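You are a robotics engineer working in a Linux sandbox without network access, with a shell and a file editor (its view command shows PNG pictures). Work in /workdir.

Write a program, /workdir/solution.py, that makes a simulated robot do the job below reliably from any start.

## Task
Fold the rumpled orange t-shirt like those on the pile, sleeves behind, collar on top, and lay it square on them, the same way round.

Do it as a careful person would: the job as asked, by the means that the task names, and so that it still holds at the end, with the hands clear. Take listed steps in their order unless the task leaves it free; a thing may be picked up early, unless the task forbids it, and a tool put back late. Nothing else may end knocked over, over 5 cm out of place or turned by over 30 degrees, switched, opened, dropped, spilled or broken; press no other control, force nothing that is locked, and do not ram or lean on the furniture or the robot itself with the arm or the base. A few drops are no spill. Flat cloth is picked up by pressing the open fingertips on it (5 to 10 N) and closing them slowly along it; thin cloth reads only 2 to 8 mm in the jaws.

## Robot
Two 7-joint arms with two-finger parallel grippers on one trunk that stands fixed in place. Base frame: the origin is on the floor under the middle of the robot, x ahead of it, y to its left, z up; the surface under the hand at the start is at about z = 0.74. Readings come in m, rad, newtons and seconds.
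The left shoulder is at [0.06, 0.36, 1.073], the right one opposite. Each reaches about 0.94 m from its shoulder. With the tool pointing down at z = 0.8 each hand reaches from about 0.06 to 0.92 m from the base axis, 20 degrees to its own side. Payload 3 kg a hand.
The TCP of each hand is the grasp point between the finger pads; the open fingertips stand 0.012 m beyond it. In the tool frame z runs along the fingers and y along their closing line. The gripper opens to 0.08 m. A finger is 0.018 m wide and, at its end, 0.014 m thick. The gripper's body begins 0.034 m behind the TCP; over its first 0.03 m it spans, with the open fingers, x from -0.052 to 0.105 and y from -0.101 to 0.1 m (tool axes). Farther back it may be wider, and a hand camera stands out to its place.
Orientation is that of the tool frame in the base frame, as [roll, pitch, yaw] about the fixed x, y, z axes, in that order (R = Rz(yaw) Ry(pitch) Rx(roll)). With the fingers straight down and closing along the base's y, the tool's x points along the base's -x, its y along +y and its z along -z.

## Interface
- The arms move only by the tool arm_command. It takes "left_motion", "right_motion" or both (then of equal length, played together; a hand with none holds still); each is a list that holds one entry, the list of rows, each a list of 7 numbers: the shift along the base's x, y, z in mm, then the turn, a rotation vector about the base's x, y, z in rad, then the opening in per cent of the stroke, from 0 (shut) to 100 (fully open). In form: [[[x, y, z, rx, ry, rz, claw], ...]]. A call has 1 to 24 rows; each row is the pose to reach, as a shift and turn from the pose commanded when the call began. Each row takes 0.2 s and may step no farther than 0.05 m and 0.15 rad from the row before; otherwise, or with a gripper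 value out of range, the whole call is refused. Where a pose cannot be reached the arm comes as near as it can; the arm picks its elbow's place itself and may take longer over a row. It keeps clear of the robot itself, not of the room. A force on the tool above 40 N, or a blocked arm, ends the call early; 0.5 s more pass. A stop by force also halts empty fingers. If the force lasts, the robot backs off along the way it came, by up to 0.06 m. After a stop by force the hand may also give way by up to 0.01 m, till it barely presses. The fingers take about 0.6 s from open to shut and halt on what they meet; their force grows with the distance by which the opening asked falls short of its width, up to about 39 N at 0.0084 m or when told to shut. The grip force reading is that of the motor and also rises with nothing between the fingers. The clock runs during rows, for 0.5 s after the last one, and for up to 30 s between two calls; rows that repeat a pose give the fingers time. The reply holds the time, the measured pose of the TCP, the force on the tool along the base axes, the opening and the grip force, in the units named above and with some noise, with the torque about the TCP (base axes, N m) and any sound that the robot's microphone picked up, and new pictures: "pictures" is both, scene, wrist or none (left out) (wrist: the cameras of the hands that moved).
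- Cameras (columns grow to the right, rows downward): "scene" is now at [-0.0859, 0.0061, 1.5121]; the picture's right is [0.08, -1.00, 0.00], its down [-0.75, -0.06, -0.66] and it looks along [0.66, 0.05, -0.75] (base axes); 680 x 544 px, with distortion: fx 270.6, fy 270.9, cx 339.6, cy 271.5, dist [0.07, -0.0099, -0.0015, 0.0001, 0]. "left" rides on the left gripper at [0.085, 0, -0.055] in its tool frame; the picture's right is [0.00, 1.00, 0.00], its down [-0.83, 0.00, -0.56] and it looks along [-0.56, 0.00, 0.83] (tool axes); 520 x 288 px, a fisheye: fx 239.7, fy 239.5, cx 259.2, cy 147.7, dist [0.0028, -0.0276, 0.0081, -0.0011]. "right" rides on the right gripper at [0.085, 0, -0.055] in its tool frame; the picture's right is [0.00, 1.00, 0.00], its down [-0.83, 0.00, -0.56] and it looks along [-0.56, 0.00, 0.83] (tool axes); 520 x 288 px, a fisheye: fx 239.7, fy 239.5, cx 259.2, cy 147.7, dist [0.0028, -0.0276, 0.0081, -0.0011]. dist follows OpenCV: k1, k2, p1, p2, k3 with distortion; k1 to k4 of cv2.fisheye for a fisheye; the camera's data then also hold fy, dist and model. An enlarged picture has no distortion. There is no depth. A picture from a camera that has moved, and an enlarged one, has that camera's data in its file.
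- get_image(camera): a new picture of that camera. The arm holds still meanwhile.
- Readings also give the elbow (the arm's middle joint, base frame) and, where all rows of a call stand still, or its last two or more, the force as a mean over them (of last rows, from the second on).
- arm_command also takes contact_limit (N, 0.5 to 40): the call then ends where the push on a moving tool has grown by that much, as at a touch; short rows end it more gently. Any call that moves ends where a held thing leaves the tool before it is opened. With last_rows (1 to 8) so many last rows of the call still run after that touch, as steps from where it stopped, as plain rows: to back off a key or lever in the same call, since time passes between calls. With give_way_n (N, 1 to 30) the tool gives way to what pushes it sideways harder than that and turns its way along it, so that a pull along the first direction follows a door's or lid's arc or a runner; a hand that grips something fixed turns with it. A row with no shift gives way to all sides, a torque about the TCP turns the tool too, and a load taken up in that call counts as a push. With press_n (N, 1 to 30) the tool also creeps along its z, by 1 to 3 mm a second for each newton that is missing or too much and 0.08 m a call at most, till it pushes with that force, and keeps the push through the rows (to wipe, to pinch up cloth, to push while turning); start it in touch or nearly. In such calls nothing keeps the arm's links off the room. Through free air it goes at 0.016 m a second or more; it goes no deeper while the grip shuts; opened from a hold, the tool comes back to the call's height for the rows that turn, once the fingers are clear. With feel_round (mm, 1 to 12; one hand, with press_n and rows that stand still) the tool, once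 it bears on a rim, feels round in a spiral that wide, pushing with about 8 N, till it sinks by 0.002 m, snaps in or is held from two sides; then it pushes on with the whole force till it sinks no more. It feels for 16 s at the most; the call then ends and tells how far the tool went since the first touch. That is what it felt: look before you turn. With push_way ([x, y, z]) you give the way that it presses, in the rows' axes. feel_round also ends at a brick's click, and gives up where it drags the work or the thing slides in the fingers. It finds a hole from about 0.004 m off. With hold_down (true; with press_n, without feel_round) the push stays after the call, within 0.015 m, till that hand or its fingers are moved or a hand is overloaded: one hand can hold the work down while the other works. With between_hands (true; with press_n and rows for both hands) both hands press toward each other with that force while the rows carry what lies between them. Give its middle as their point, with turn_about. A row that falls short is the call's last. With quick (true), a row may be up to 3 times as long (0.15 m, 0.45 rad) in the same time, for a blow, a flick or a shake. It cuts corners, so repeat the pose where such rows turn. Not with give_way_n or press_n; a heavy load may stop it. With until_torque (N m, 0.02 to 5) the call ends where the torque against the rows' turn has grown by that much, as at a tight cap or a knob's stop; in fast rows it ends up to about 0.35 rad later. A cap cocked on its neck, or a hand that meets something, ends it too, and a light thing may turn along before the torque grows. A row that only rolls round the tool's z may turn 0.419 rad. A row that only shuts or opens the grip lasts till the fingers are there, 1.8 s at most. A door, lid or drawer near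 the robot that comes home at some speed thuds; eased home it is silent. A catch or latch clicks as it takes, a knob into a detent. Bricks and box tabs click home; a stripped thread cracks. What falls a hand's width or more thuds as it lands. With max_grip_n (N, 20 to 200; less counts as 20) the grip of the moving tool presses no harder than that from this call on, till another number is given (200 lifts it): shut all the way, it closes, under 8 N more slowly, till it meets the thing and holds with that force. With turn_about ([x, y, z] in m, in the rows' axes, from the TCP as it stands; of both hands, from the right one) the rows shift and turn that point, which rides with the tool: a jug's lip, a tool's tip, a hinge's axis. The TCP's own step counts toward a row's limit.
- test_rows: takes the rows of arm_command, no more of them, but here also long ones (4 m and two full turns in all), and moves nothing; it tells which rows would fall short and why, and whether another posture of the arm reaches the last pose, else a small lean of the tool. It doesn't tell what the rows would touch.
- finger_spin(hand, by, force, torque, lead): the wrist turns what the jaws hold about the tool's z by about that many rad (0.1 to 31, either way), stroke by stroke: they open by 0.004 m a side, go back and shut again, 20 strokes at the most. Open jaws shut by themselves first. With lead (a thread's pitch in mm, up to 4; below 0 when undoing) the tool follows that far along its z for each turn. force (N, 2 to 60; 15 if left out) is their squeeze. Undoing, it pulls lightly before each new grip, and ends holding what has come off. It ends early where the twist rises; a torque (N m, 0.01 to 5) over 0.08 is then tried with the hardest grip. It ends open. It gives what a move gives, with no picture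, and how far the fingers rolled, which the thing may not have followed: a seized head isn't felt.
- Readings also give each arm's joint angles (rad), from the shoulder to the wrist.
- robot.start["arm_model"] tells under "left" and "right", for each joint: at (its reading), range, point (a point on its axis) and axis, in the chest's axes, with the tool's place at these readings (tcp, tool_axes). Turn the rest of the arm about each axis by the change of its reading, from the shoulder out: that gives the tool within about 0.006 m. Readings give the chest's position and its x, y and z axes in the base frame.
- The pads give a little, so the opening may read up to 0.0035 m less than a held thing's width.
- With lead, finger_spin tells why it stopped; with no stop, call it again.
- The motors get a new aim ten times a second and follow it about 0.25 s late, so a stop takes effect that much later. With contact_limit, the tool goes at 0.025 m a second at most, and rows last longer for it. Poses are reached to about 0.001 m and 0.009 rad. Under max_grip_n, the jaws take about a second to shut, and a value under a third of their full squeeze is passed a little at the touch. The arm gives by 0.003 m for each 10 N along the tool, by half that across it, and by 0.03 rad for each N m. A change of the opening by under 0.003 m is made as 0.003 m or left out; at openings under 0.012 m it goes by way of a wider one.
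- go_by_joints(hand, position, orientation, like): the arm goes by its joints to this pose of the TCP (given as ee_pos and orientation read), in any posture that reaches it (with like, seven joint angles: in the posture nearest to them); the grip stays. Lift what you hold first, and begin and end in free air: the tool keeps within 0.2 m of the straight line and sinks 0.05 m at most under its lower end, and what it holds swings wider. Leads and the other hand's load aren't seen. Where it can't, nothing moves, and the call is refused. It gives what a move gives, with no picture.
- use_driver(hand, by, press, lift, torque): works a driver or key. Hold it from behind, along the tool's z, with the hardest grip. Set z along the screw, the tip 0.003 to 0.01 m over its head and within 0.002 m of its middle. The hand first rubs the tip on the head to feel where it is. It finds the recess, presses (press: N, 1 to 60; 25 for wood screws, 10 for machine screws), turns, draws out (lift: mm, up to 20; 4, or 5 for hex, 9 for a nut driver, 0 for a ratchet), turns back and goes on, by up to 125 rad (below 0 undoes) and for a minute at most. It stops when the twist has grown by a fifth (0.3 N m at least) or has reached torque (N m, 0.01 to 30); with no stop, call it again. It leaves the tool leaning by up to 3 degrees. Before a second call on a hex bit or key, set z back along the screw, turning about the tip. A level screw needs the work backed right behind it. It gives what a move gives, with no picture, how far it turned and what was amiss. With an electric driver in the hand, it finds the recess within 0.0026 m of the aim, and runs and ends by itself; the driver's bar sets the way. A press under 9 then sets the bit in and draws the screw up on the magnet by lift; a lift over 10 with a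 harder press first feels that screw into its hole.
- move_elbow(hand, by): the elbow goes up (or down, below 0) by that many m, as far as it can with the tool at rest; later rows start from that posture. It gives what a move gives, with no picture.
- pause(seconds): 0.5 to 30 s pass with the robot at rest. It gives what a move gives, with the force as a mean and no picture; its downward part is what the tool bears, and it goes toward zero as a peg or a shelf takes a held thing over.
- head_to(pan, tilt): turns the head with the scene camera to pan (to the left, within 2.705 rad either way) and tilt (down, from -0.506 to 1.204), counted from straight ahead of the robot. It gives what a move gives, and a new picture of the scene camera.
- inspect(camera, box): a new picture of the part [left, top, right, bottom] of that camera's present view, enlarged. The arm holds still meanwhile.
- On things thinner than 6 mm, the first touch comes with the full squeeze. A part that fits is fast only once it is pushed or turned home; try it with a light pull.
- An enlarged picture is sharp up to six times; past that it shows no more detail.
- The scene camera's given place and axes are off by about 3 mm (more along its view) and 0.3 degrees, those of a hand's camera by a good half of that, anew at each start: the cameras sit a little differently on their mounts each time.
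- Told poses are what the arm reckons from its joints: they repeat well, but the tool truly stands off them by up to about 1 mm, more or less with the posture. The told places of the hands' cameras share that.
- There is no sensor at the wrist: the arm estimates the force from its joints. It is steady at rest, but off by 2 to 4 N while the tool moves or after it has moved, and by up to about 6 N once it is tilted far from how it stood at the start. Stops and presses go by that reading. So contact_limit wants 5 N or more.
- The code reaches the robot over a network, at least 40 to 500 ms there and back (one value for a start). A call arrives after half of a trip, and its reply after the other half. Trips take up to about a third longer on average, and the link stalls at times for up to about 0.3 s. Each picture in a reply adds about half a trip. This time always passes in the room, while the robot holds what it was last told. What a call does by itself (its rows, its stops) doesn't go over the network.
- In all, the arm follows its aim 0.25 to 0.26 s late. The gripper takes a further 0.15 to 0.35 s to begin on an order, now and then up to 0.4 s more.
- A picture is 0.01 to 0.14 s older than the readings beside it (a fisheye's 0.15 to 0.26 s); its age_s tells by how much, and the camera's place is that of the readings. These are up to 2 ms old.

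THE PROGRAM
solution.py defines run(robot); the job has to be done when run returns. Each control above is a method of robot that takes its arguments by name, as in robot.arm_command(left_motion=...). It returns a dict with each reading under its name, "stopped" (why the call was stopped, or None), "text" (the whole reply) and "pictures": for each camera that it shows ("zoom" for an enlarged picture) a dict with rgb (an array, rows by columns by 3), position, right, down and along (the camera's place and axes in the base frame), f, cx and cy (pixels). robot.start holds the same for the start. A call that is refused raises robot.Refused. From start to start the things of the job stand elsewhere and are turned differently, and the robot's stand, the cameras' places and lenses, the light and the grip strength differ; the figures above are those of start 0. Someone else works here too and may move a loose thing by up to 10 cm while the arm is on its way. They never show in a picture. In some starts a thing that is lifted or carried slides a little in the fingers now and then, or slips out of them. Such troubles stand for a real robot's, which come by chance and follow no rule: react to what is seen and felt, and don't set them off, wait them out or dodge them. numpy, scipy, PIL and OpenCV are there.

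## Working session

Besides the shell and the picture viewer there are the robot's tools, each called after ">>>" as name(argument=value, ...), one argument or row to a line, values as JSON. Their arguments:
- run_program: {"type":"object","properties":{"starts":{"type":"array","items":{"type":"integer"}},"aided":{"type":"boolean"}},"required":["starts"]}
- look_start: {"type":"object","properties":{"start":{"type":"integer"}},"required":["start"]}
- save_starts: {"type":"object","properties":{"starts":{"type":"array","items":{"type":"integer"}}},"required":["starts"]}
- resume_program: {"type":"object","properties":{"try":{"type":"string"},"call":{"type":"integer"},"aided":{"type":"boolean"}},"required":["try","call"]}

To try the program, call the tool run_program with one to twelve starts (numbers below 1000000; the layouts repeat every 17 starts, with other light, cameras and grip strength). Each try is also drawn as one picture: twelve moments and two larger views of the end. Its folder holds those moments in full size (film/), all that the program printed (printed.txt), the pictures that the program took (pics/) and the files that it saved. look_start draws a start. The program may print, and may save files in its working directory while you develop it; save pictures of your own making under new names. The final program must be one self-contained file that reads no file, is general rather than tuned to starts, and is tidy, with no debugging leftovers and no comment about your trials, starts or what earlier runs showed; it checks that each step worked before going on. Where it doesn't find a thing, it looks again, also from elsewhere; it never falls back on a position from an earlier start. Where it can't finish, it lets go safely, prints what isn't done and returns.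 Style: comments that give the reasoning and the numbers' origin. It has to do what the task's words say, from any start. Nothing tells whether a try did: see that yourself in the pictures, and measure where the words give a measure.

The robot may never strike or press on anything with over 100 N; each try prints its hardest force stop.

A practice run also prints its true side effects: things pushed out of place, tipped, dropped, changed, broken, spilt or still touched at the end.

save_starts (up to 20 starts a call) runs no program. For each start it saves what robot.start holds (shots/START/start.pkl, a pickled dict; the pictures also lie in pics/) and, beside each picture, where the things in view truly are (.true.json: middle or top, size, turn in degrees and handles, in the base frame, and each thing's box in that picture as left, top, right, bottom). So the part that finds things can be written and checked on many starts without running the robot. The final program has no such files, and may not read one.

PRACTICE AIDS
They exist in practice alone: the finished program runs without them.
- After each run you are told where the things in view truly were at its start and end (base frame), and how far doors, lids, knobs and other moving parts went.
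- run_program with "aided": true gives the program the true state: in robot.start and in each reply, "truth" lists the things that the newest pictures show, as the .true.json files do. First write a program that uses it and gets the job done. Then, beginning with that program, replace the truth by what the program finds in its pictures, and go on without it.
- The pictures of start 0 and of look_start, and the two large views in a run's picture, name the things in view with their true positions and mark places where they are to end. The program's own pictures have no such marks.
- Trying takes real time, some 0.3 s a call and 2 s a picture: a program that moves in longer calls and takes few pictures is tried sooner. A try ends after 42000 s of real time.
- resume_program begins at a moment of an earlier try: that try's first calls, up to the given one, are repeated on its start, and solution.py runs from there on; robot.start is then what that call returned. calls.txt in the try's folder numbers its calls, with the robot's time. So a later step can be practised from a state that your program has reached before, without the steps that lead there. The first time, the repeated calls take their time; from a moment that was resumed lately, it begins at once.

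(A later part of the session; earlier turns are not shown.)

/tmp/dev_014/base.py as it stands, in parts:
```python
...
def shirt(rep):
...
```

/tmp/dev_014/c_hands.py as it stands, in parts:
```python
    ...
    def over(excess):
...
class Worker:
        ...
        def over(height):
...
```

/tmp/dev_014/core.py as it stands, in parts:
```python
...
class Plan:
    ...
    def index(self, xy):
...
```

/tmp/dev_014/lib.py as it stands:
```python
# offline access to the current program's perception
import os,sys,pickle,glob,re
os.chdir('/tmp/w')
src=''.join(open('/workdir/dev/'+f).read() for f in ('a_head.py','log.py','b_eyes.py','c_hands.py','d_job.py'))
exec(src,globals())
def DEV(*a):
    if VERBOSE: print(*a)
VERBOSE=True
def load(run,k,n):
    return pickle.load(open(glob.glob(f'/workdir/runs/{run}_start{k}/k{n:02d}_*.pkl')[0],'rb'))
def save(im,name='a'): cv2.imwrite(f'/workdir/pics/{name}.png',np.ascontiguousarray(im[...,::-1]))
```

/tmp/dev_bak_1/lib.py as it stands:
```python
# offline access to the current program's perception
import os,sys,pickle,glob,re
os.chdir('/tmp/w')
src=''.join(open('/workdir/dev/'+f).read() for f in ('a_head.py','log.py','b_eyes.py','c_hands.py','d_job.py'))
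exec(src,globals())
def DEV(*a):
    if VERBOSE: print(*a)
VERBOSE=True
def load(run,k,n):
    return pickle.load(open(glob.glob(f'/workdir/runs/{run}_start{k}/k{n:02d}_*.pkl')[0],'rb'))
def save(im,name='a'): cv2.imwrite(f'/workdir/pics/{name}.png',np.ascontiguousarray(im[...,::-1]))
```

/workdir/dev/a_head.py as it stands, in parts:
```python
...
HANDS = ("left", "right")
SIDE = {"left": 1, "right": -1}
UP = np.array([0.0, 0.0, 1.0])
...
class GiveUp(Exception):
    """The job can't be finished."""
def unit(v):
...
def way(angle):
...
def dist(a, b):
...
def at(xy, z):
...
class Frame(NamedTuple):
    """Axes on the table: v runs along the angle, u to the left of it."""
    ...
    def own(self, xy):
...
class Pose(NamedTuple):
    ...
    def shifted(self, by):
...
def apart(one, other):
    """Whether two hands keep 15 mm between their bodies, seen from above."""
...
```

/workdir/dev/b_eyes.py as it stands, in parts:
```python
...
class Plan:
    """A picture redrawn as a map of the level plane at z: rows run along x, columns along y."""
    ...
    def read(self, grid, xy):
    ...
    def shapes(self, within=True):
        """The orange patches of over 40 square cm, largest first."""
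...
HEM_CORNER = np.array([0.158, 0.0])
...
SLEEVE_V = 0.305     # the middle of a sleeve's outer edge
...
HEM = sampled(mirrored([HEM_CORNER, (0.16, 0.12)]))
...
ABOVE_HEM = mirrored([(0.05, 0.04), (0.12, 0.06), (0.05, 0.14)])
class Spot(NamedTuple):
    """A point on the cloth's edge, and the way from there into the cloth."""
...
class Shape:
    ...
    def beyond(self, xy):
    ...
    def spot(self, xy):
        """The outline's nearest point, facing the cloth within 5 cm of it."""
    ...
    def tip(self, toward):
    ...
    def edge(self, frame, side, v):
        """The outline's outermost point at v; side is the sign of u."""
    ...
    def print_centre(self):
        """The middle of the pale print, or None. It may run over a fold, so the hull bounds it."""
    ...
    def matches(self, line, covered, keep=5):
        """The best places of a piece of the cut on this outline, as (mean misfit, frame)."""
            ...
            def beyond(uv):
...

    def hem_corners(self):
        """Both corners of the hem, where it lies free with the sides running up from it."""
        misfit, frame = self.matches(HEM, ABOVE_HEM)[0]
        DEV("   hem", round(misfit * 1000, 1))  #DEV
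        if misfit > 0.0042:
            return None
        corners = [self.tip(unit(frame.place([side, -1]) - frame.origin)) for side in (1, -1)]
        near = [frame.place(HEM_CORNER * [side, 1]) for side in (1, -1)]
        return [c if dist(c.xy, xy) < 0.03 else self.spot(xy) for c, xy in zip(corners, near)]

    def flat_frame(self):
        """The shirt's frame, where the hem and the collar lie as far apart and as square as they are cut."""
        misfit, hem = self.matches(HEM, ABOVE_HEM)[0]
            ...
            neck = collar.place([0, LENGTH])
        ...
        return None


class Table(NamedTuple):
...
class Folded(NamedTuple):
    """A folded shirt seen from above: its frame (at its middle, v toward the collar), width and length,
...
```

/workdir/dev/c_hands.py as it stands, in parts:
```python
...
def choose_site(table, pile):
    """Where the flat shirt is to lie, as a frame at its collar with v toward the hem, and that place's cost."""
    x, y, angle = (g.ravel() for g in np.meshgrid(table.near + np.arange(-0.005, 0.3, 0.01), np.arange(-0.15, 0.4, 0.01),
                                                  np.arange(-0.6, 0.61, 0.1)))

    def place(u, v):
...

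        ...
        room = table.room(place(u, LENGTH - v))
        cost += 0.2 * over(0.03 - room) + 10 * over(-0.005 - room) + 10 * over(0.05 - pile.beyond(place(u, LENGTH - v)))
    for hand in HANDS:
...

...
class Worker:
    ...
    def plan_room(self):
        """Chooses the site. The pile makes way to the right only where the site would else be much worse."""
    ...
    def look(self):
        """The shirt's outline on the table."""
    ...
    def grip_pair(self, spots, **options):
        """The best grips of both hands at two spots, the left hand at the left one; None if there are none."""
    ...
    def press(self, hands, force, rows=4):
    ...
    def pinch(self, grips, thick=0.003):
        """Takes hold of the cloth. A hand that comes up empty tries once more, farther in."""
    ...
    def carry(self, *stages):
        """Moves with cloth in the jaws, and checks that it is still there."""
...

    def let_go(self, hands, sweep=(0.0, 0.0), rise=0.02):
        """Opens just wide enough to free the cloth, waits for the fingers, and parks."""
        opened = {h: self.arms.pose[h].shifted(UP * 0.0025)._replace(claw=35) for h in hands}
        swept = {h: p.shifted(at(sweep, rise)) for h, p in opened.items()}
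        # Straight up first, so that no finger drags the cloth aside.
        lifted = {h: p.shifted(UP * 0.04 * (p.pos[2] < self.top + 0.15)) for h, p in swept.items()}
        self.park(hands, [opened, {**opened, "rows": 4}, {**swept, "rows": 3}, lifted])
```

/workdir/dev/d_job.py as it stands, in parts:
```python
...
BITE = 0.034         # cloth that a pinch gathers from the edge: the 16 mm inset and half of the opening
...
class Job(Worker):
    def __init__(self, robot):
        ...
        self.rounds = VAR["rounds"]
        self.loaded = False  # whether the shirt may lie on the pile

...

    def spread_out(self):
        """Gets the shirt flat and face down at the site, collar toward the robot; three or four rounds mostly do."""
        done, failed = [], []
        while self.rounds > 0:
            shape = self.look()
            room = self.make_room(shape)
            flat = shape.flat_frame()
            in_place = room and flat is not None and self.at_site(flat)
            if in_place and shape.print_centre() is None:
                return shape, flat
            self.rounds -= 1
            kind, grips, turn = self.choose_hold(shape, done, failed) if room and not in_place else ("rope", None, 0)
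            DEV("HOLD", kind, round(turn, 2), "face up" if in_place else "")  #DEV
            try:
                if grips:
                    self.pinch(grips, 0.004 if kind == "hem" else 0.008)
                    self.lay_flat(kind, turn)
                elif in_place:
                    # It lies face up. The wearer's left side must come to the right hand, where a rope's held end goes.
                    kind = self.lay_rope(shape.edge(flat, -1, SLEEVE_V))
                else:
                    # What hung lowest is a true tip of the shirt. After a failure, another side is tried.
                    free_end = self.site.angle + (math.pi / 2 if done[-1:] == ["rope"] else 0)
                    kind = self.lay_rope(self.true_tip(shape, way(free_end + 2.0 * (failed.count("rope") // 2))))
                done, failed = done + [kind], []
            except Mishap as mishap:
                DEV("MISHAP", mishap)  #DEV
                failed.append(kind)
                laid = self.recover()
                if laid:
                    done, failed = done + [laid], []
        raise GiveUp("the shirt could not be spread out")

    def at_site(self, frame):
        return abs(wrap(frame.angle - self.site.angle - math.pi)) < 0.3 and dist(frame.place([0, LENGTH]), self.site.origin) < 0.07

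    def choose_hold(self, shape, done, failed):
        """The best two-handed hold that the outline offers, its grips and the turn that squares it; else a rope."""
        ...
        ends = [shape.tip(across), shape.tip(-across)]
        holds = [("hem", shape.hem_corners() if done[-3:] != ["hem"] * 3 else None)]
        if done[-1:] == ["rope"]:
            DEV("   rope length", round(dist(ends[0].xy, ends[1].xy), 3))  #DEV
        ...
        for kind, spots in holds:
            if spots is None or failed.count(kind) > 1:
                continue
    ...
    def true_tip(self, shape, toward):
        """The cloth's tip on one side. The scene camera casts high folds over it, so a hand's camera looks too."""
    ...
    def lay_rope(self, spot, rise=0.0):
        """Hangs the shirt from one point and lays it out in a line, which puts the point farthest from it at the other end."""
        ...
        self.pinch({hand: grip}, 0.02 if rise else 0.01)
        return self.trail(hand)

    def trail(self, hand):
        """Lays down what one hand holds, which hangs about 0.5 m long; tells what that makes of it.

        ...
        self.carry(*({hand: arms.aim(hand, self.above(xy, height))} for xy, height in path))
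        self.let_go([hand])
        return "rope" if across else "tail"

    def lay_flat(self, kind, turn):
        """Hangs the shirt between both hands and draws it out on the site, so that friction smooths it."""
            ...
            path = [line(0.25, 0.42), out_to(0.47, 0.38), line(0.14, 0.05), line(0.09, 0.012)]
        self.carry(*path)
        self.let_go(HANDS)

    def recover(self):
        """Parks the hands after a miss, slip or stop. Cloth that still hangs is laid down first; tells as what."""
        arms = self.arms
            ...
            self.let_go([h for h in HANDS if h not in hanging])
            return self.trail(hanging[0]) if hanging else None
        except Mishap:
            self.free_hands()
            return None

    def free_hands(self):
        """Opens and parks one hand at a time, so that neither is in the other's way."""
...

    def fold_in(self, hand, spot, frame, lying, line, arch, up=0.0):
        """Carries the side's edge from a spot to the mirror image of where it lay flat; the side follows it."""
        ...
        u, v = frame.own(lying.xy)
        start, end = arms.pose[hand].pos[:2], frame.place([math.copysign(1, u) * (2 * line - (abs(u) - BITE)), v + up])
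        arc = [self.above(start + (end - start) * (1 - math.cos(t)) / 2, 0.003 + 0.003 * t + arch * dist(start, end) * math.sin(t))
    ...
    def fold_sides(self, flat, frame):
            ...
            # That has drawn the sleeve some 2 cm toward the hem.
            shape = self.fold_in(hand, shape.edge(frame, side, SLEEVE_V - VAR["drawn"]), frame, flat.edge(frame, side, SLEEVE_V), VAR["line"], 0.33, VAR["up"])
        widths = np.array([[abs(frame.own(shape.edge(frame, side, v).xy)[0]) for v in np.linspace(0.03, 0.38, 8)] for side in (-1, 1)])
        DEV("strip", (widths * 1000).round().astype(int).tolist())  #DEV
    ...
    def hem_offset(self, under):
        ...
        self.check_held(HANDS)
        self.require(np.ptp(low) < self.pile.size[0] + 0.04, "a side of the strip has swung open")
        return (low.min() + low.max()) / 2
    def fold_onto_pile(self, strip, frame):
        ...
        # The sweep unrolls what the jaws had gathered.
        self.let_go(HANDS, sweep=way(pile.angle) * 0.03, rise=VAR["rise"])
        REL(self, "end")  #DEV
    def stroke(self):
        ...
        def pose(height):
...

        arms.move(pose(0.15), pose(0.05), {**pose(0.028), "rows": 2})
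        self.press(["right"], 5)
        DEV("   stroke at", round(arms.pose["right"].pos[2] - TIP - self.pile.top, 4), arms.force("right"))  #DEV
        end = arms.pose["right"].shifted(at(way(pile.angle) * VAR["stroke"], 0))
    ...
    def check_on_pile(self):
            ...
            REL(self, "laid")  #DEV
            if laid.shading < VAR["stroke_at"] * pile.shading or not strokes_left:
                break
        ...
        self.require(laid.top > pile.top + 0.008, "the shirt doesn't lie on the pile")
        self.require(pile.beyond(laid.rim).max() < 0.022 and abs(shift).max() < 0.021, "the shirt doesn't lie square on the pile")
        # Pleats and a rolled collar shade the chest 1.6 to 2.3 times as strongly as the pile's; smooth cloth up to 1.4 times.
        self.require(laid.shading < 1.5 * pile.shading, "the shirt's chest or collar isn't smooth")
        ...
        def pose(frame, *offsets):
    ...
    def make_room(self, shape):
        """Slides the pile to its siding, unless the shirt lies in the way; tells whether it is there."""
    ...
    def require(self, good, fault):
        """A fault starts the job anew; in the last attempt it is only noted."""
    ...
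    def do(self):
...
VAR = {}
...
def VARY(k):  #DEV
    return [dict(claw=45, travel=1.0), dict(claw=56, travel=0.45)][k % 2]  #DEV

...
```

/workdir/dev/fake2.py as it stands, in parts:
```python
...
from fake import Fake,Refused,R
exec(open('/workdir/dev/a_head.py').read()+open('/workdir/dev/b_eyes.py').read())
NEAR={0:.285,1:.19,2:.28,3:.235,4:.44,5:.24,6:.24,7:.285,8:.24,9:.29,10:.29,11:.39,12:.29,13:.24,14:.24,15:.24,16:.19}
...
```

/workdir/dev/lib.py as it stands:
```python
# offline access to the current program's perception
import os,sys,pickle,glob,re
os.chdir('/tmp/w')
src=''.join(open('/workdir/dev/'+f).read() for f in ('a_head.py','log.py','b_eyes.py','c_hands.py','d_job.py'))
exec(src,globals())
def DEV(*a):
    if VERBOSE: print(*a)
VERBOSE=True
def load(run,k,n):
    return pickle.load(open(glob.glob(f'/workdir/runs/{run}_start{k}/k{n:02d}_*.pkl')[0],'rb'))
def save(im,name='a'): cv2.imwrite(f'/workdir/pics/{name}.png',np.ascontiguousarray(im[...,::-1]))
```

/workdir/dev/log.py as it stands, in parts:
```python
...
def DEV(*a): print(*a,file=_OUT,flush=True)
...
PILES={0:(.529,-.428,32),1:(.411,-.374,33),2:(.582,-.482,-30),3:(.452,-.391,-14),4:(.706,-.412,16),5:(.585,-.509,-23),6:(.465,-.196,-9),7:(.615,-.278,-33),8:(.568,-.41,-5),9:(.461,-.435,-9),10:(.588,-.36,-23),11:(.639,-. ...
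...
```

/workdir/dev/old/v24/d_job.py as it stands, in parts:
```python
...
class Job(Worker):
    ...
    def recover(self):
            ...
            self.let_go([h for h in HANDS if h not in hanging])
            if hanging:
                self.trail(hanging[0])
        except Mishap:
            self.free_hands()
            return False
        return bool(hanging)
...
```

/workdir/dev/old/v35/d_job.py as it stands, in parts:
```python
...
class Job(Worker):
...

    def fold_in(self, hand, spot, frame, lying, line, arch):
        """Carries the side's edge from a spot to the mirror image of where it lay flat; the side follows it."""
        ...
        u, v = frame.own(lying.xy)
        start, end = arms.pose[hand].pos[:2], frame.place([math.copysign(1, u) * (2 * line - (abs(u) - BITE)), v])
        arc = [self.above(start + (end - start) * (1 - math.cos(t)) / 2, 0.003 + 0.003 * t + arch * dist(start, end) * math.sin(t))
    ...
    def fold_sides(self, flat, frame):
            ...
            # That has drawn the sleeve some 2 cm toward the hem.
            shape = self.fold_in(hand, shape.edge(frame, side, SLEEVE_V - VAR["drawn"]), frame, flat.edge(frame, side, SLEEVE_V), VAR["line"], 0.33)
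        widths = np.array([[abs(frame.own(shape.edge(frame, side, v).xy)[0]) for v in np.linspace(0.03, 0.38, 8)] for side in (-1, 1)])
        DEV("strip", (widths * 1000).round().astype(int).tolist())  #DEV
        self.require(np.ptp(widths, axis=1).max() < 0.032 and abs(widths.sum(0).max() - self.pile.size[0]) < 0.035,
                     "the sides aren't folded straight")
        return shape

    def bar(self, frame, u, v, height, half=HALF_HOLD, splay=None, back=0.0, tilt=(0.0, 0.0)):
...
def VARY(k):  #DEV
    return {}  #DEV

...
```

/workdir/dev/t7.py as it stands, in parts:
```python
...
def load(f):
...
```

View /workdir/pics/b.png

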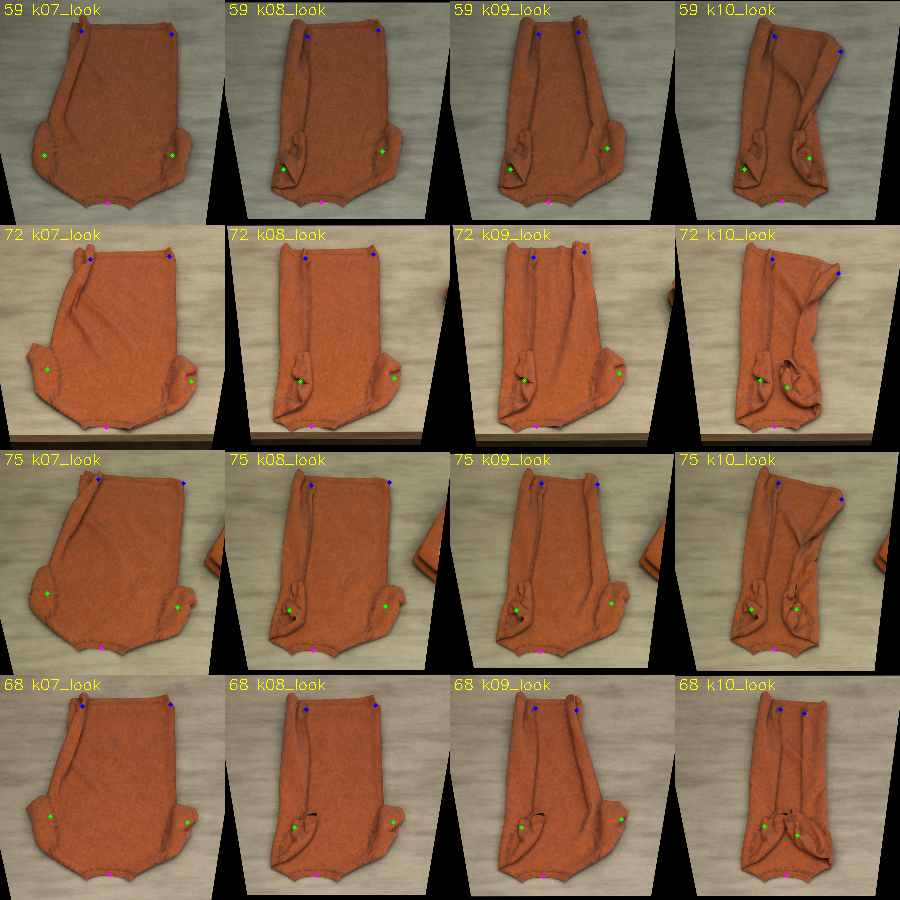

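View /workdir/pics/c.png

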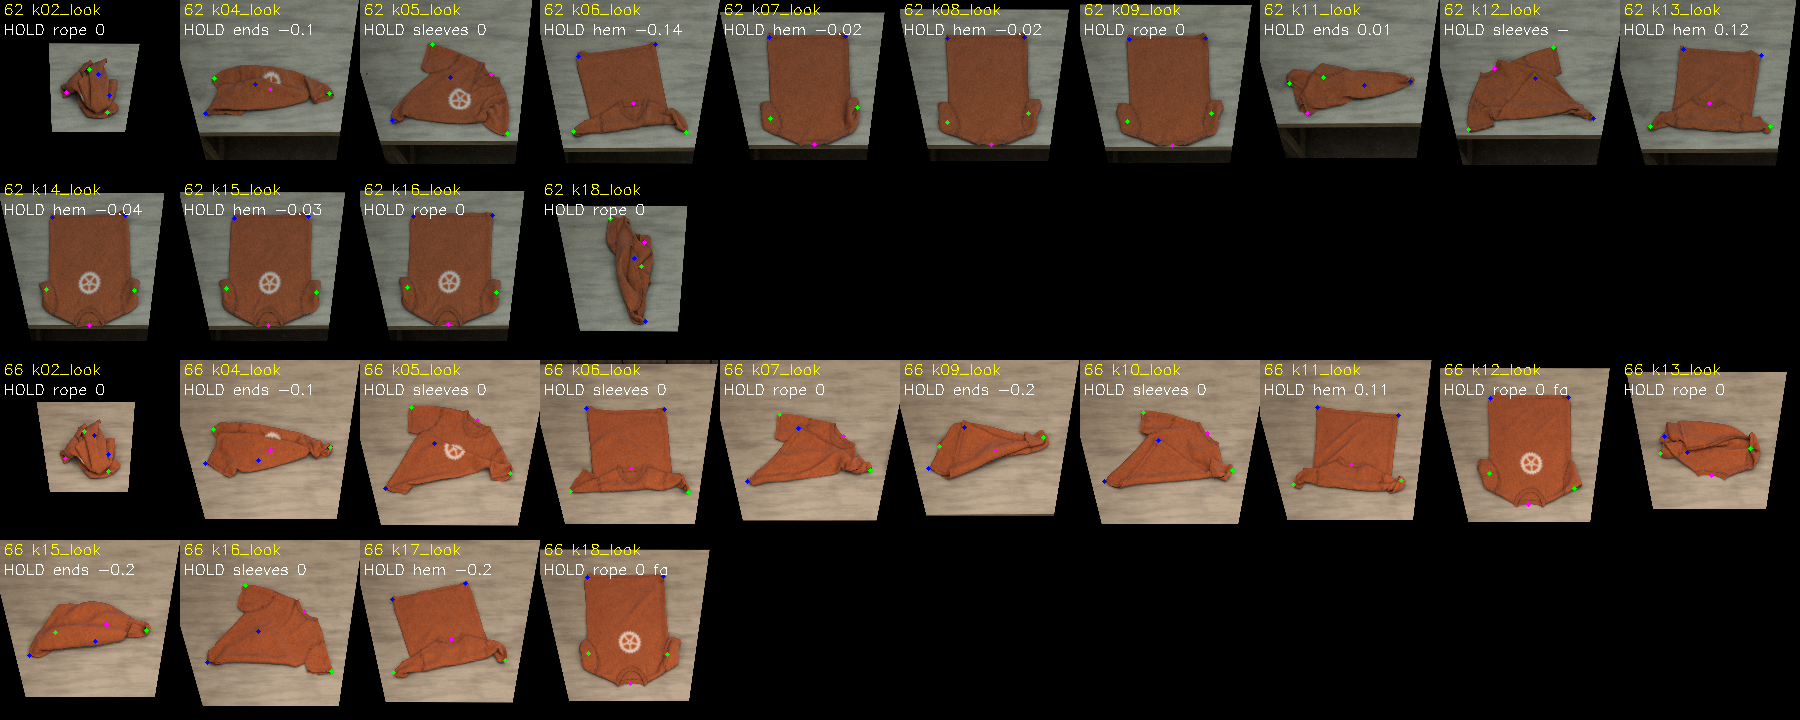

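```bash
cd /workdir; grep -h -E "^(plans|survey)" runs/036_start6[26]/full.txt runs/036_start72/full.txt; cat dev/t5.py; python3 dev/t5.py; cat > /tmp/d1.py <<'EOF'
import sys; sys.path.insert(0,'/workdir/dev')
from t7 import *
d=pickle.load(open('/workdir/runs/036_start66/k06_look.pkl','rb')); p=Plan(d['cam'],0.743,d['lo'],d['hi']); s=p.shapes()[0]
c=s.hem_corners(); print(c, d['site'], d['truth']['own_corners'])
m,f=s.matches(HEM,ABOVE_HEM)[0]; print([(round(m,4),f.origin.round(2),round(f.angle,2)) for m,f in s.matches(HEM,ABOVE_HEM)])
for n in (7,8,9):
    d=pickle.load(open(f'/workdir/runs/036_start62/k0{n}_look.pkl','rb')); print(d['site'],d['truth']['neck'],d['truth']['own_corners'][:2])
EOF
python3 /tmp/d1.py
```

```text
plans [(0.1, [0.39, 0.06], -0.0), (0.17, [0.39, 0.06], -0.0), (0.174, [0.39, 0.06], -0.0), (0.178, [0.39, 0.06], -0.0)]
survey [ 0.392  1.092 -0.888  0.508] 0.74 [-0.0033 -0.0062  0.    ]
plans [(0.057, [0.36, 0.07], -0.0), (0.112, [0.35, 0.05], -0.0), (0.116, [0.35, 0.05], -0.0), (0.12, [0.35, 0.05], -0.0)]
survey [ 0.232  0.928 -0.744  0.644] 0.7407 [ 0.0072 -0.0025  0.    ]
plans [(0.214, [0.44, 0.0], -0.0), (0.284, [0.44, 0.0], -0.0), (0.288, [0.44, 0.0], -0.0), (0.292, [0.44, 0.0], -0.0)]
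survey [ 0.444  1.144 -0.76   0.644] 0.7404999999999999 [-0.0022 -0.0004  0.    ]
import sys; sys.path.insert(0,'/workdir/dev')
from lib import *
import lib,types
for k,(x,y,a) in PILES.items():
    j=Job.__new__(Job); j.top=.74; j.table=Table(NEAR[k],NEAR[k]+.7,-.7,.7)
    f=Frame(np.array([x,y]),math.radians(a)); j.pile=Folded(f,np.array([.183,.213]),.775,f.place([0,-.056]),None,0); j.home=f
    lib.VERBOSE='-v' in sys.argv; j.plan_room(); site=j.site; lib.VERBOSE=False
    c=site.place(np.array([(.095,0),(.095,.44),(-.095,.44),(-.095,0),(.095,0)]))
    st=types.SimpleNamespace(rim=sampled(c))
    g=j.loading_place(st); j.pile=j.pile.moved(g)
    print(k,'siding',round(dist(j.siding.origin,f.origin),2),'site',site.origin.round(2),round(site.angle,1),'pin',stretch('left',site.place([.078,.035])).round(3),'slide',round(dist(g.origin,f.origin),2),'turn',round(g.angle-f.angle,2),'to',g.origin.round(2),round(g.angle,2),'far',stretch('left',g.place([.074,.085])).round(3),'near',stretch('right',g.place([-.074,-.12])).round(3),'gap',j.pile.beyond(st.rim).min().round(3))
0 siding 0.0 site [0.35 0.05] -0.0 pin 0.399 slide 0.1 turn 0.0 to [ 0.48 -0.34] 0.56 far 0.746 near 0.37 gap 0.12
1 siding 0.0 site [0.32 0.08] -0.1 pin 0.37 slide 0.0 turn 0.0 to [ 0.41 -0.37] 0.58 far 0.733 near 0.323 gap 0.15
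2 siding 0.0 site [0.34 0.05] -0.0 pin 0.395 slide 0.23 turn 1.08 to [ 0.58 -0.25] 0.56 far 0.748 near 0.456 gap 0.055
3 siding 0.0 site [0.36 0.07] -0.0 pin 0.396 slide 0.08 turn 0.36 to [ 0.46 -0.31] 0.12 far 0.755 near 0.289 gap 0.166
4 siding 0.0 site [0.44 0.01] -0.0 pin 0.492 slide 0.16 turn 0.32 to [ 0.64 -0.27] 0.6 far 0.798 near 0.522 gap 0.036
5 siding 0.0 site [0.34 0.05] -0.0 pin 0.395 slide 0.23 turn 0.96 to [ 0.57 -0.28] 0.56 far 0.757 near 0.447 gap 0.074
6 siding 0.18 site [0.36 0.08] -0.0 pin 0.395 slide 0.0 turn 0.0 to [ 0.46 -0.2 ] -0.16 far 0.705 near 0.296 gap 0.072
7 siding 0.0 site [0.36 0.09] -0.1 pin 0.395 slide 0.12 turn 0.48 to [ 0.65 -0.17] -0.1 far 0.826 near 0.486 gap 0.038
8 siding 0.0 site [0.34 0.05] -0.0 pin 0.395 slide 0.14 turn 0.49 to [ 0.55 -0.27] 0.4 far 0.755 near 0.406 gap 0.08
9 siding 0.0 site [0.34 0.05] -0.0 pin 0.395 slide 0.1 turn 0.4 to [ 0.46 -0.34] 0.24 far 0.76 near 0.308 gap 0.146
10 siding 0.0 site [0.34 0.05] -0.0 pin 0.395 slide 0.14 turn 0.63 to [ 0.6  -0.22] 0.23 far 0.78 near 0.441 gap 0.055
11 siding 0.0 site [0.38 0.06] -0.0 pin 0.423 slide 0.18 turn 0.45 to [ 0.58 -0.26] 0.55 far 0.758 near 0.459 gap 0.07
12 siding 0.0 site [0.36 0.13] -0.2 pin 0.389 slide 0.06 turn 0.06 to [ 0.53 -0.24] 0.01 far 0.76 near 0.35 gap 0.103
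13 siding 0.14 site [0.34 0.05] -0.0 pin 0.395 slide 0.0 turn 0.0 to [ 0.5  -0.28] 0.21 far 0.749 near 0.335 gap 0.109
14 siding 0.0 site [0.36 0.08] -0.0 pin 0.395 slide 0.1 turn 0.35 to [ 0.48 -0.26] -0.09 far 0.756 near 0.3 gap 0.142
15 siding 0.0 site [0.36 0.07] -0.0 pin 0.392 slide 0.12 turn 0.54 to [ 0.5  -0.29] 0.21 far 0.757 near 0.343 gap 0.128
16 siding 0.0 site [0.32 0.02] -0.0 pin 0.398 slide 0.2 turn 0.4 to [ 0.48 -0.24] -0.14 far 0.744 near 0.295 gap 0.054
   hem 2.8
[Spot(xy=array([ 0.45100761, -0.10176706]), inward=array([0.99571538, 0.09247103]), pointed=True), Spot(xy=array([ 0.75924071, -0.06564401]), inward=array([-0.84639354,  0.53255795]), pointed=True)] (array([0.357, 0.07 ]), -1.1102230246251565e-16) [[0.756, 0.237, 0.747], [0.754, -0.066, 0.745], [0.432, -0.158, 0.761], [0.433, 0.299, 0.747]]
[(0.0028, array([ 0.6 , -0.09]), 1.68), (0.0036, array([0.75, 0.08]), -3.13), (0.0042, array([0.59, 0.22]), -1.48), (0.0054, array([0.44, 0.06]), 0.04), (0.0054, array([0.44, 0.06]), 0.04)]
(array([0.387, 0.06 ]), -1.1102230246251565e-16) [0.391, 0.037, 0.742] [[0.804, 0.21, 0.75], [0.808, -0.085, 0.751]]
(array([0.387, 0.06 ]), -1.1102230246251565e-16) [0.389, 0.035, 0.742] [[0.803, 0.209, 0.747], [0.806, -0.093, 0.751]]
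(array([0.387, 0.06 ]), -1.1102230246251565e-16) [0.392, 0.038, 0.742] [[0.804, 0.207, 0.752], [0.809, -0.088, 0.752]]
```

```bash
cd /workdir; python3 dev/t12.py 036 | cut -c1-200; python3 dev/t10.py 036 60 63 68 69 70 71 72 75 59
```

```text
036_start59.1 lift 0.097 -0.069 0.225 -0.037 [0.0075, 0.0036] th 3.9,  3.4 | gaps 0.0036 0.0032 | -0.008 width 0.166 z 0.058 | -0.007 width 0.167 z 0.067 | sh  0.039 0.029
036_start60.1 lift 0.09 -0.063 0.211 -0.004 [0.0065, 0.0061] th 4.0,  3.8 | gaps 0.0063 0.0055 | -0.012 width 0.15 z 0.064 | -0.012 width 0.156 z 0.071 | sh  0.04 0.028
036_start63.1 lift 0.097 -0.064 0.227 -0.03 [0.0045, 0.0063] th 3.1,  4.5 | gaps 0.0043 0.0032 | -0.002 width 0.177 z 0.049 | -0.0 width 0.177 z 0.052 | sh  0.03 0.026
036_start68.1 lift 0.094 -0.061 0.22 -0.005 [0.0073, 0.004] th 3.9,  3.5 | gaps 0.0026 0.0036 | 0.003 width 0.149 z 0.061 | 0.001 width 0.146 z 0.06 | sh  0.033 0.027
036_start69.1 lift 0.095 -0.056 0.221 0.0 [0.0071, 0.0053] th 4.0,  3.8 | gaps 0.0026 0.0049 | -0.02 width 0.143 z 0.061 | -0.016 width 0.139 z 0.068 | sh  0.04 0.027
036_start70.1 lift 0.096 -0.064 0.224 -0.042 [0.005, 0.0047] th 3.6,  4.0 | gaps 0.0049 0.0046 | -0.008 width 0.143 z 0.078 | -0.003 width 0.145 z 0.078 | sh  0.034 0.027
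036_start71.1 lift 0.09 -0.064 0.212 -0.039 [0.0061, 0.0045] th 3.5,  3.3 | gaps 0.005 0.0043 | -0.007 width 0.18 z 0.065 | -0.003 width 0.18 z 0.067 | sh  0.058 0.027
036_start72.1 lift 0.087 -0.06 0.206 0.023 [0.0025, 0.004] th 4.1,  3.6 | gaps 0.0025 0.0038 | -0.007 width 0.144 z 0.05 | -0.004 width 0.141 z 0.054 | sh  0.036 0.027
036_start75.1 lift 0.09 -0.063 0.211 0.023 [0.0059, 0.0047] th 3.6,  4.1 | gaps 0.0031 0.0043 | 0.011 width 0.154 z 0.053 | 0.004 width 0.155 z 0.063 | sh  0.031 0.028
```

View /workdir/pics/a.png

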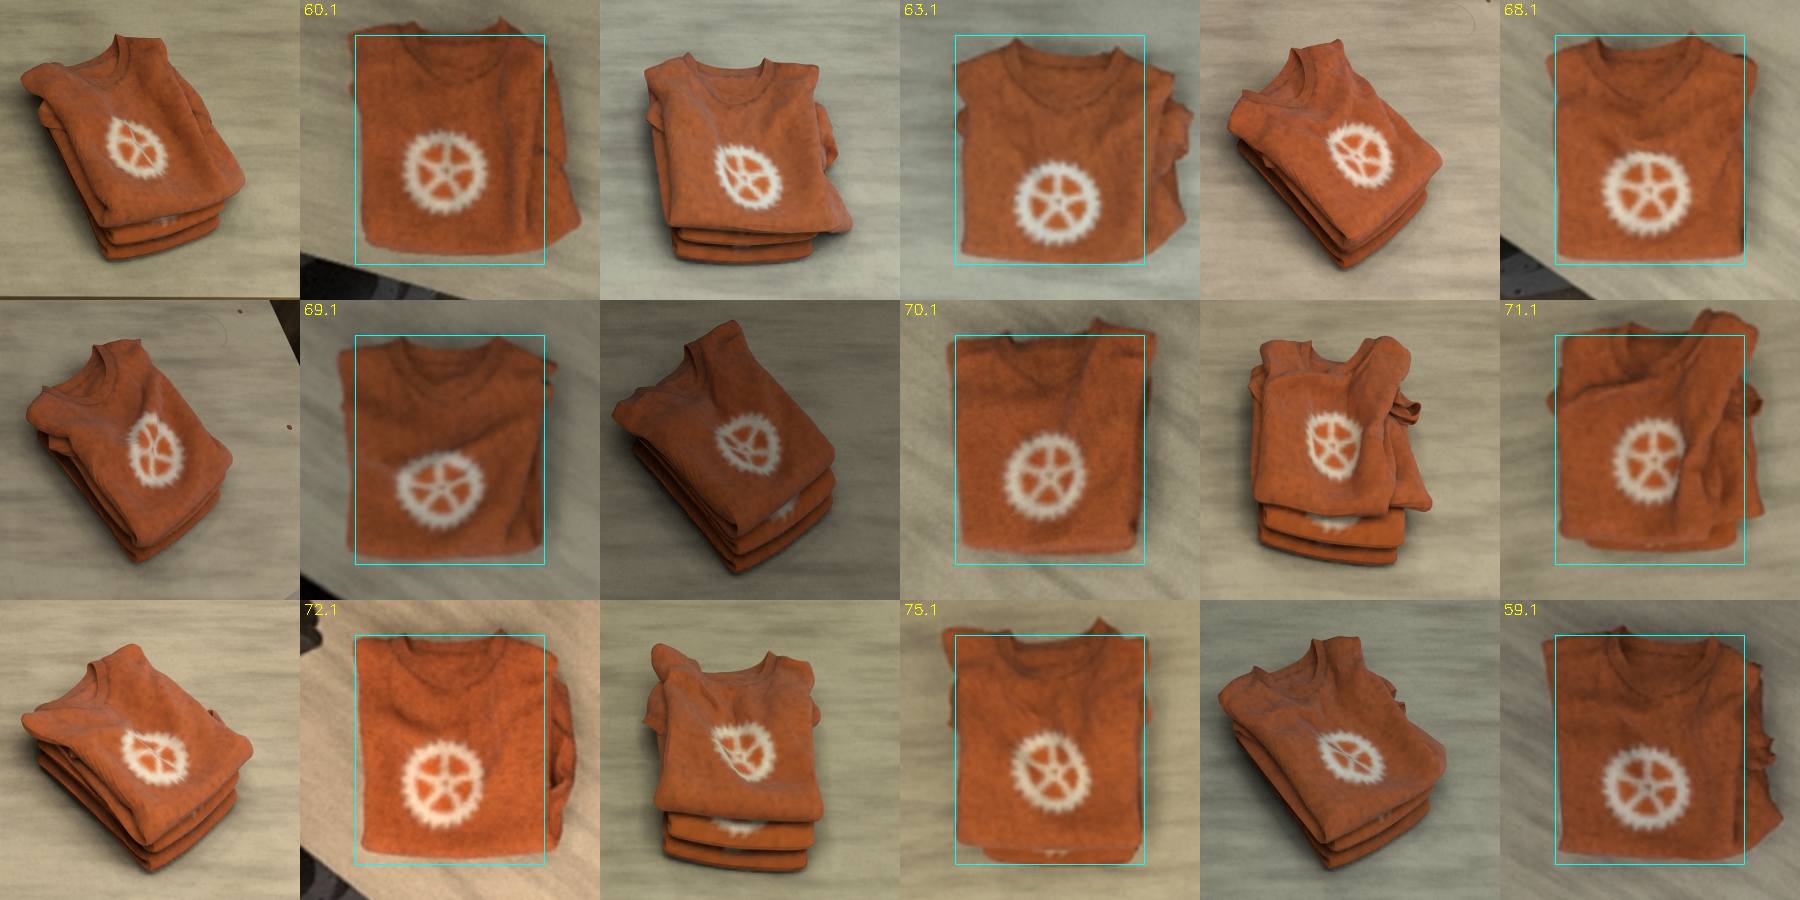

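```bash
cd /workdir; sed -n '/^lift/,$p' runs/036_start78/full.txt | grep -v "^      T" | cut -c1-330 | head -12; python3 - <<'EOF'
import re
def rep(a,b,n=1):
    global s
    assert s.count(a)==n,(a,s.count(a)); s=s.replace(a,b)
p='dev/b_eyes.py'; s=open(p).read()
a=s.index('    def hem_corners('); b=s.index('    def flat_frame(')
s=s[:a]+'''    def hem_corners(self):
        """Both corners of every edge that looks like the hem lying free, with the sides running up from it."""
        found = []
        for misfit, frame in self.matches(HEM, ABOVE_HEM):
            DEV("   hem", round(misfit * 1000, 1)) if misfit < 0.006 else 0  #DEV
            if misfit < 0.0042:
                corners = [self.tip(unit(frame.place([side, -1]) - frame.origin)) for side in (1, -1)]
                near = [frame.place(HEM_CORNER * [side, 1]) for side in (1, -1)]
                found.append([c if dist(c.xy, xy) < 0.03 else self.spot(xy) for c, xy in zip(corners, near)])
        return found

'''+s[b:]
open(p,'w').write(s)

p='dev/c_hands.py'; s=open(p).read()
rep("table.near + np.arange(-0.005, 0.3, 0.01)","table.near + np.arange(0.012, 0.3, 0.01)")
rep("10 * over(-0.005 - room)","10 * over(0.01 - room)")
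rep('''    def let_go(self, hands, sweep=(0.0, 0.0), rise=0.02):''','''    def let_go(self, hands, sweep=(0.0, 0.0)):''')
rep('''        swept = {h: p.shifted(at(sweep, rise)) for h, p in opened.items()}
        # Straight up first, so that no finger drags the cloth aside.
        lifted = {h: p.shifted(UP * 0.04 * (p.pos[2] < self.top + 0.15)) for h, p in swept.items()}
''','''        swept = {h: p.shifted(at(sweep, 0.02)) for h, p in opened.items()}
        # After a sweep the cloth may lie on the fingers, so they go straight up before they draw apart.
        lifted = {h: p.shifted(UP * (0.04 if any(sweep) else 0)) for h, p in swept.items()}
''')
open(p,'w').write(s)

p='dev/d_job.py'; s=open(p).read()
a=s.index('    def spread_out('); b=s.index('    def at_site(')
s=s[:a]+'''    def spread_out(self):
        """Gets the shirt flat and face down at the site, collar toward the robot; three or four rounds mostly do."""
        failed = []
        while self.rounds > 0:
            shape = self.look()
            room = self.make_room(shape)
            flat = shape.flat_frame()
            in_place = room and flat is not None and self.at_site(flat)
            if in_place and shape.print_centre() is None:
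                self.laid = []
                return shape, flat
            self.rounds -= 1
            kind, grips, turn = self.choose_hold(shape, failed) if room and not in_place else ("rope", None, 0)
            DEV("HOLD", kind, round(turn, 2), "face up" if in_place else "")  #DEV
            count = len(self.laid)
            try:
                if grips:
                    self.pinch(grips, 0.004 if kind == "hem" else 0.008)
                    self.lay_flat(kind, turn)
                elif in_place:
                    self.turn_over(shape, flat)
                else:
                    # What hung lowest is a true tip of the shirt. After a failure, another side is tried.
                    free_end = self.site.angle + (math.pi / 2 if self.laid[-1:] == ["rope"] else 0)
                    self.lay_rope(self.true_tip(shape, way(free_end + 2.0 * (failed.count("rope") // 2))))
            except Mishap as mishap:
                DEV("MISHAP", mishap)  #DEV
                self.recover()
            failed = [] if len(self.laid) > count else failed + [kind]
        raise GiveUp("the shirt could not be spread out")

    def turn_over(self, shape, flat):
        """For a shirt that lies face up: the wearer's left must come to the right hand, where a rope's held end goes."""
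        spots = [shape.spot(flat.place(HEM_CORNER * [-1, 1])), shape.edge(flat, -1, 0.04), shape.edge(flat, -1, SLEEVE_V)]
        self.lay_rope(next((spot for spot in spots if self.grips("left", spot)), spots[-1]))

'''+s[b:]
rep("def choose_hold(self, shape, done, failed):","def choose_hold(self, shape, failed):")
rep('''        holds = [("hem", shape.hem_corners() if done[-3:] != ["hem"] * 3 else None)]
''','''        done = self.laid
        holds = [("hem", spots) for spots in shape.hem_corners()] if done[-3:] != ["hem"] * 3 else []
''')
rep("if spots is None or failed.count(kind) > 1:","if failed.count(kind) > 1:")
rep("        return self.trail(hand)\n","        self.trail(hand)\n")
rep("which hangs about 0.5 m long; tells what that makes of it.","which hangs about 0.5 m long.")
rep('''        self.let_go([hand])
        return "rope" if across else "tail"
''','''        self.let_go([hand])
        self.laid.append("rope" if across else "tail")
''')
rep('''        self.carry(*path)
        self.let_go(HANDS)
''','''        self.carry(*path)
        self.let_go(HANDS)
        self.laid.append(kind)
''')
rep('''Cloth that still hangs is laid down first; tells as what."""''','''Cloth that still hangs is laid down first."""''')
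rep('''            return self.trail(hanging[0]) if hanging else None
        except Mishap:
            self.free_hands()
            return None
''','''            if hanging:
                self.trail(hanging[0])
        except Mishap:
            self.free_hands()
''')
rep('''        self.loaded = False  #''','''        self.laid = []       # the ways in which the shirt has been laid down since it last lay flat
        self.loaded = False  #''')
rep("def fold_in(self, hand, spot, frame, lying, line, arch, up=0.0):","def fold_in(self, hand, spot, frame, lying, line, arch):")
rep("(abs(u) - BITE)), v + up])","(abs(u) - BITE)), v])")
rep('''VAR["line"], 0.33, VAR["up"])
''','''VAR["line"], 0.33)
            # The sleeve's pull may have flipped the hem's corner open again.
            opened = shape.edge(frame, side, VAR["hem_v"])
            if abs(frame.own(opened.xy)[0]) > 0.112:
                DEV("REFOLD", hand, frame.own(opened.xy).round(3))  #DEV
                shape = self.fold_in(hand, opened, frame, edge, VAR["hem_line"], 0.5)
''')
rep('''        self.require(np.ptp(low) < self.pile.size[0] + 0.04, "a side of the strip has swung open")''',
'''        # A shut strip ends 3 to 6 cm over the table and curls to about 0.14 m; a side that isn't held hangs lower and wider.
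        self.require(z.min() > self.top + 0.015 and np.ptp(low) < 0.172, "a side of the strip has swung open")''')
rep(', rise=VAR["rise"])',')')
rep("pose(0.05), {**pose(0.028), ","pose(0.05), {**pose(0.025), ")
rep('''        self.press(["right"], 5)
''','''        self.press(["right"], 4)
''')
rep('''            if laid.shading < VAR["stroke_at"] * pile.shading or not strokes_left:''','''            # A stroke moves the print some 7 mm toward the collar.
            if laid.shading < VAR["stroke_at"] * pile.shading or shift[1] > 0.018 or not strokes_left:''')
rep('''        self.require(pile.beyond(laid.rim).max() < 0.022 and abs(shift).max() < 0.021, "the shirt doesn't lie square on the pile")
''','''        # Shirt and pile have one colour, so edges that lie back can't be seen. The fold lies back by half the print's shift.
        self.require(pile.beyond(laid.rim).max() < 0.022 and np.ptp(uv[:, 0]) < pile.size[0] + 0.028
                     and (abs(shift) < (0.02, 0.028)).all(), "the shirt doesn't lie square on the pile")
        sides = [side * uv[(side * uv[:, 0] > 0) & (abs(uv[:, 1]) < 0.095), 0] for side in (1, -1)]
        DEV("poke", [round(side.max() - np.median(side), 3) for side in sides])  #DEV
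        self.require(all(side.max() - np.median(side) < 0.014 for side in sides), "something sticks out at the shirt's side")
''')
rep('''    return [dict(claw=45, travel=1.0), dict(claw=56, travel=0.45)][k % 2]  #DEV''','''    return {}  #DEV''')
s=re.sub(r'VAR.update\(rounds=14.*', 'VAR.update(rounds=7, attempts=1, hem_v=0.045, hem_line=0.088, line=0.092, drawn=0.022, inset=0.022, claw=52, travel=0.67, spread=0.02, splay=0.28, narrow=0.02, narrow_end=0.01, back=0.45, hem=0.087, land=0.068, near=0.29, wrist=0, stroke_at=1.15, stroke_v=0.025, stroke=0.018, rope=0.44)  #DEV', s)
open(p,'w').write(s)
EOF
dev/build.sh; python3 dev/t5.py | sed -n '5p;12p'; cd dev; python3 fake2.py 3 4 11 2>&1 | grep -v stage; grep -E "^(laid|STROKE|NOT|HOLD|RESTART|poke|FAULT|REFOLD)" /tmp/fk/full4.txt
```

```text
lift 0.097 -0.066 0.227 0.048 [0.0068, 0.0068]
[4104s t=248.4] 13 rows  NOT DONE | l [0.418, 0.1319, 0.8619] err=395 yaw=-1.51 lean=0.28 F=[0.3, -0.4, 0.0] gap=0.0 g=15.0 q=[0.1, 0.1, 0.4, 2.7, -0.0, 0.4, -0.9] | r [0.4296, -0.0631, 0.8624] err=395 yaw=1.63 lean=0.28 F=[2.1, 1.9, -1.0] gap=0.0031 g=22.1 q=[0.9, 0.2, -0.2, 2.5, 0.1, 0.5, -1.0]
   !! stopped in row 4 (left hand): the held thing left the tool; the commanded pose is now the measured one | stopped in row 4 (left hand): the held thing left the tool; the commanded pose is now the measured one
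RESTART stopped in row 4 (left hand): the held thing left the tool; the commanded pose is now the measured one
[4245s t=253.3] 19 rows   | l [0.55, 0.3804, 1.1016] err=1 yaw=-0.50 lean=0.00 F=[0.0, -0.4, 0.6] gap=0.035 g=0.1 q=[-0.2, -0.2, 0.2, 2.2, 0.0, 1.1, -0.6]
[4273s t=254.4] 1 rows   | r [0.4295, -0.063, 0.8906] err=0 yaw=1.63 lean=0.00 F=[2.6, 0.3, -1.3] gap=0.0031 g=22.6 q=[0.9, 0.1, -0.2, 2.5, 0.0, 0.6, -1.0]
[4431s t=260.3] 24 rows   | r [0.519, 0.0491, 0.8772] err=1 yaw=1.63 lean=0.07 F=[1.1, 1.1, -0.3] gap=0.0027 g=22.0 q=[0.9, 0.4, -0.2, 2.0, 0.1, 0.6, -1.0]
[4476s t=262.0] 4 rows   | r [0.4069, 0.0501, 0.7725] err=0 yaw=1.63 lean=0.00 F=[2.1, 1.9, 0.0] gap=0.0027 g=22.0 q=[1.0, 0.5, -0.1, 2.2, 0.2, 0.4, -0.9]
[4593s t=267.8] 22 rows   | r [0.5497, -0.3798, 1.1016] err=1 yaw=0.50 lean=0.00 F=[0.8, 2.4, -0.6] gap=0.0367 g=0.0 q=[0.6, -0.2, -0.6, 2.2, -0.1, 1.1, -0.4]
NOT DONE stopped in row 4 (left hand): the held thing left the tool; the commanded pose is now the measured one
[4601s t=271.5] 11 rows   | l [0.5498, 0.38, 1.1012] err=0 yaw=-0.50 lean=0.00 F=[-0.7, -0.1, 1.7] gap=0.036 g=0.1 q=[-0.2, -0.2, 0.2, 2.2, 0.0, 1.1, -0.6]
[4610s t=275.0] 11 rows   | r [0.5501, -0.3799, 1.1004] err=1 yaw=0.50 lean=0.00 F=[1.3, 2.0, 0.5] gap=0.0357 g=0.1 q=[0.6, -0.2, -0.6, 2.2, -0.1, 1.1, -0.4]
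4 siding 0.0 site [0.45 0.02] -0.0 pin 0.501 slide 0.16 turn 0.32 to [ 0.64 -0.27] 0.6 far 0.798 near 0.522 gap 0.043
11 siding 0.0 site [0.4  0.06] -0.0 pin 0.438 slide 0.18 turn 0.45 to [ 0.58 -0.26] 0.55 far 0.758 near 0.459 gap 0.069
===== 3
  slid Frame(origin=array([ 0.48645844, -0.31315473]), angle=0.11520289839018893)
  slid Frame(origin=array([ 0.47906881, -0.39324864]), angle=-0.24479710160981094)
Not done neatly: a side of the strip has swung open
Not done neatly: a side of the strip has swung open
Not done neatly: the shirt doesn't lie square on the pile
Not done neatly: something sticks out at the shirt's side
===== 4
Not done: the shirt could not be spread out
===== 11
  slid Frame(origin=array([ 0.59755816, -0.26037968]), angle=0.5548398054281742)
  slid Frame(origin=array([ 0.65463055, -0.42734382]), angle=0.10483980542817406)
Not done neatly: the shirt doesn't lie square on the pile
Not done neatly: something sticks out at the shirt's side
HOLD rope 0 
HOLD ends 0.0 
HOLD sleeves -0.66 
HOLD rope 0 
HOLD rope 0 
HOLD rope 0 
HOLD hem 0.28 
NOT DONE the shirt could not be spread out
```

```bash
cd /workdir; cat > /tmp/d2.py <<'EOF'
import sys; sys.path.insert(0,'/workdir/dev')
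from lib import *
import lib,types
lib.VERBOSE=False
for k in (4,11):
    x,y,a=PILES[k]
    j=Job.__new__(Job); j.top=.74; j.table=Table(NEAR[k]+.004,NEAR[k]+.7,-.7,.64)
    f=Frame(np.array([x,y]),math.radians(a)); j.pile=Folded(f,np.array([.183,.213]),.775,f.place([0,-.056]),None,0); j.home=f
    j.plan_room(); site=j.site; print(k,site)
    for v in (.38,.40,.42,.435,.45):
      out=[]
      for du in (-.02,0,.02):
        g=j.grip_pair([Spot(site.place([s*.158+du,v]),unit([-1,-s])) for s in (1,-1)])
        e=[j.grips(h,Spot(site.place([SIDE[h]*.16+du,v-.045]),np.array([0,-SIDE[h]*1.]),False),askew=.9)[:1] for h in HANDS]
        out.append(([round(x.cost,1) for x in g.values()] if g else None,[round(q[0].cost,1) if q else None for q in e]))
      print('  ',v,out)
EOF
python3 /tmp/d2.py | sed 's/np.float64//g'
```

```text
4 Frame(origin=array([0.456, 0.02 ]), angle=-1.1102230246251565e-16)
   0.38 [([(0.4), (0.4)], [(0.1), (0.1)]), ([(0.3), (0.4)], [(0.1), (0.1)]), ([(0.2), (0.5)], [(0.1), (0.2)])]
   0.4 [([(0.7), (0.7)], [(0.2), (0.2)]), ([(0.6), (0.9)], [(0.2), (0.3)]), ([(0.5), (1.3)], [(0.1), (0.4)])]
   0.42 [([(1.6), (1.6)], [(0.5), (0.5)]), ([(1.6), (1.7)], [(0.4), (0.6)]), ([(1.3), (1.9)], [(0.3), (0.6)])]
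   0.435 [([(1.9), (1.9)], [(0.7), (0.7)]), ([(1.8), (2.1)], [(0.6), (0.9)]), (None, [(0.5), (1.0)])]
   0.45 [(None, [(1.0), (1.0)]), (None, [(1.0), (1.2)]), (None, [(0.7), (1.3)])]
11 Frame(origin=array([0.406, 0.06 ]), angle=-1.1102230246251565e-16)
   0.38 [([(0.0), (0.0)], [(0.1), (0.1)]), ([(0.0), (0.0)], [(0.1), (0.1)]), ([(0.0), (0.1)], [(0.1), (0.1)])]
   0.4 [([(0.0), (0.2)], [(0.1), (0.1)]), ([(0.0), (0.2)], [(0.1), (0.1)]), ([(0.0), (0.3)], [(0.1), (0.1)])]
   0.42 [([(0.1), (0.4)], [(0.1), (0.1)]), ([(0.1), (0.5)], [(0.1), (0.1)]), ([(0.0), (0.6)], [(0.1), (0.2)])]
   0.435 [([(0.3), (0.6)], [(0.1), (0.2)]), ([(0.3), (0.7)], [(0.1), (0.3)]), ([(0.2), (1.3)], [(0.1), (0.4)])]
   0.45 [([(0.5), (1.3)], [(0.1), (0.4)]), ([(0.5), (1.6)], [(0.1), (0.5)]), ([(0.4), (1.8)], [(0.1), (0.6)])]
```

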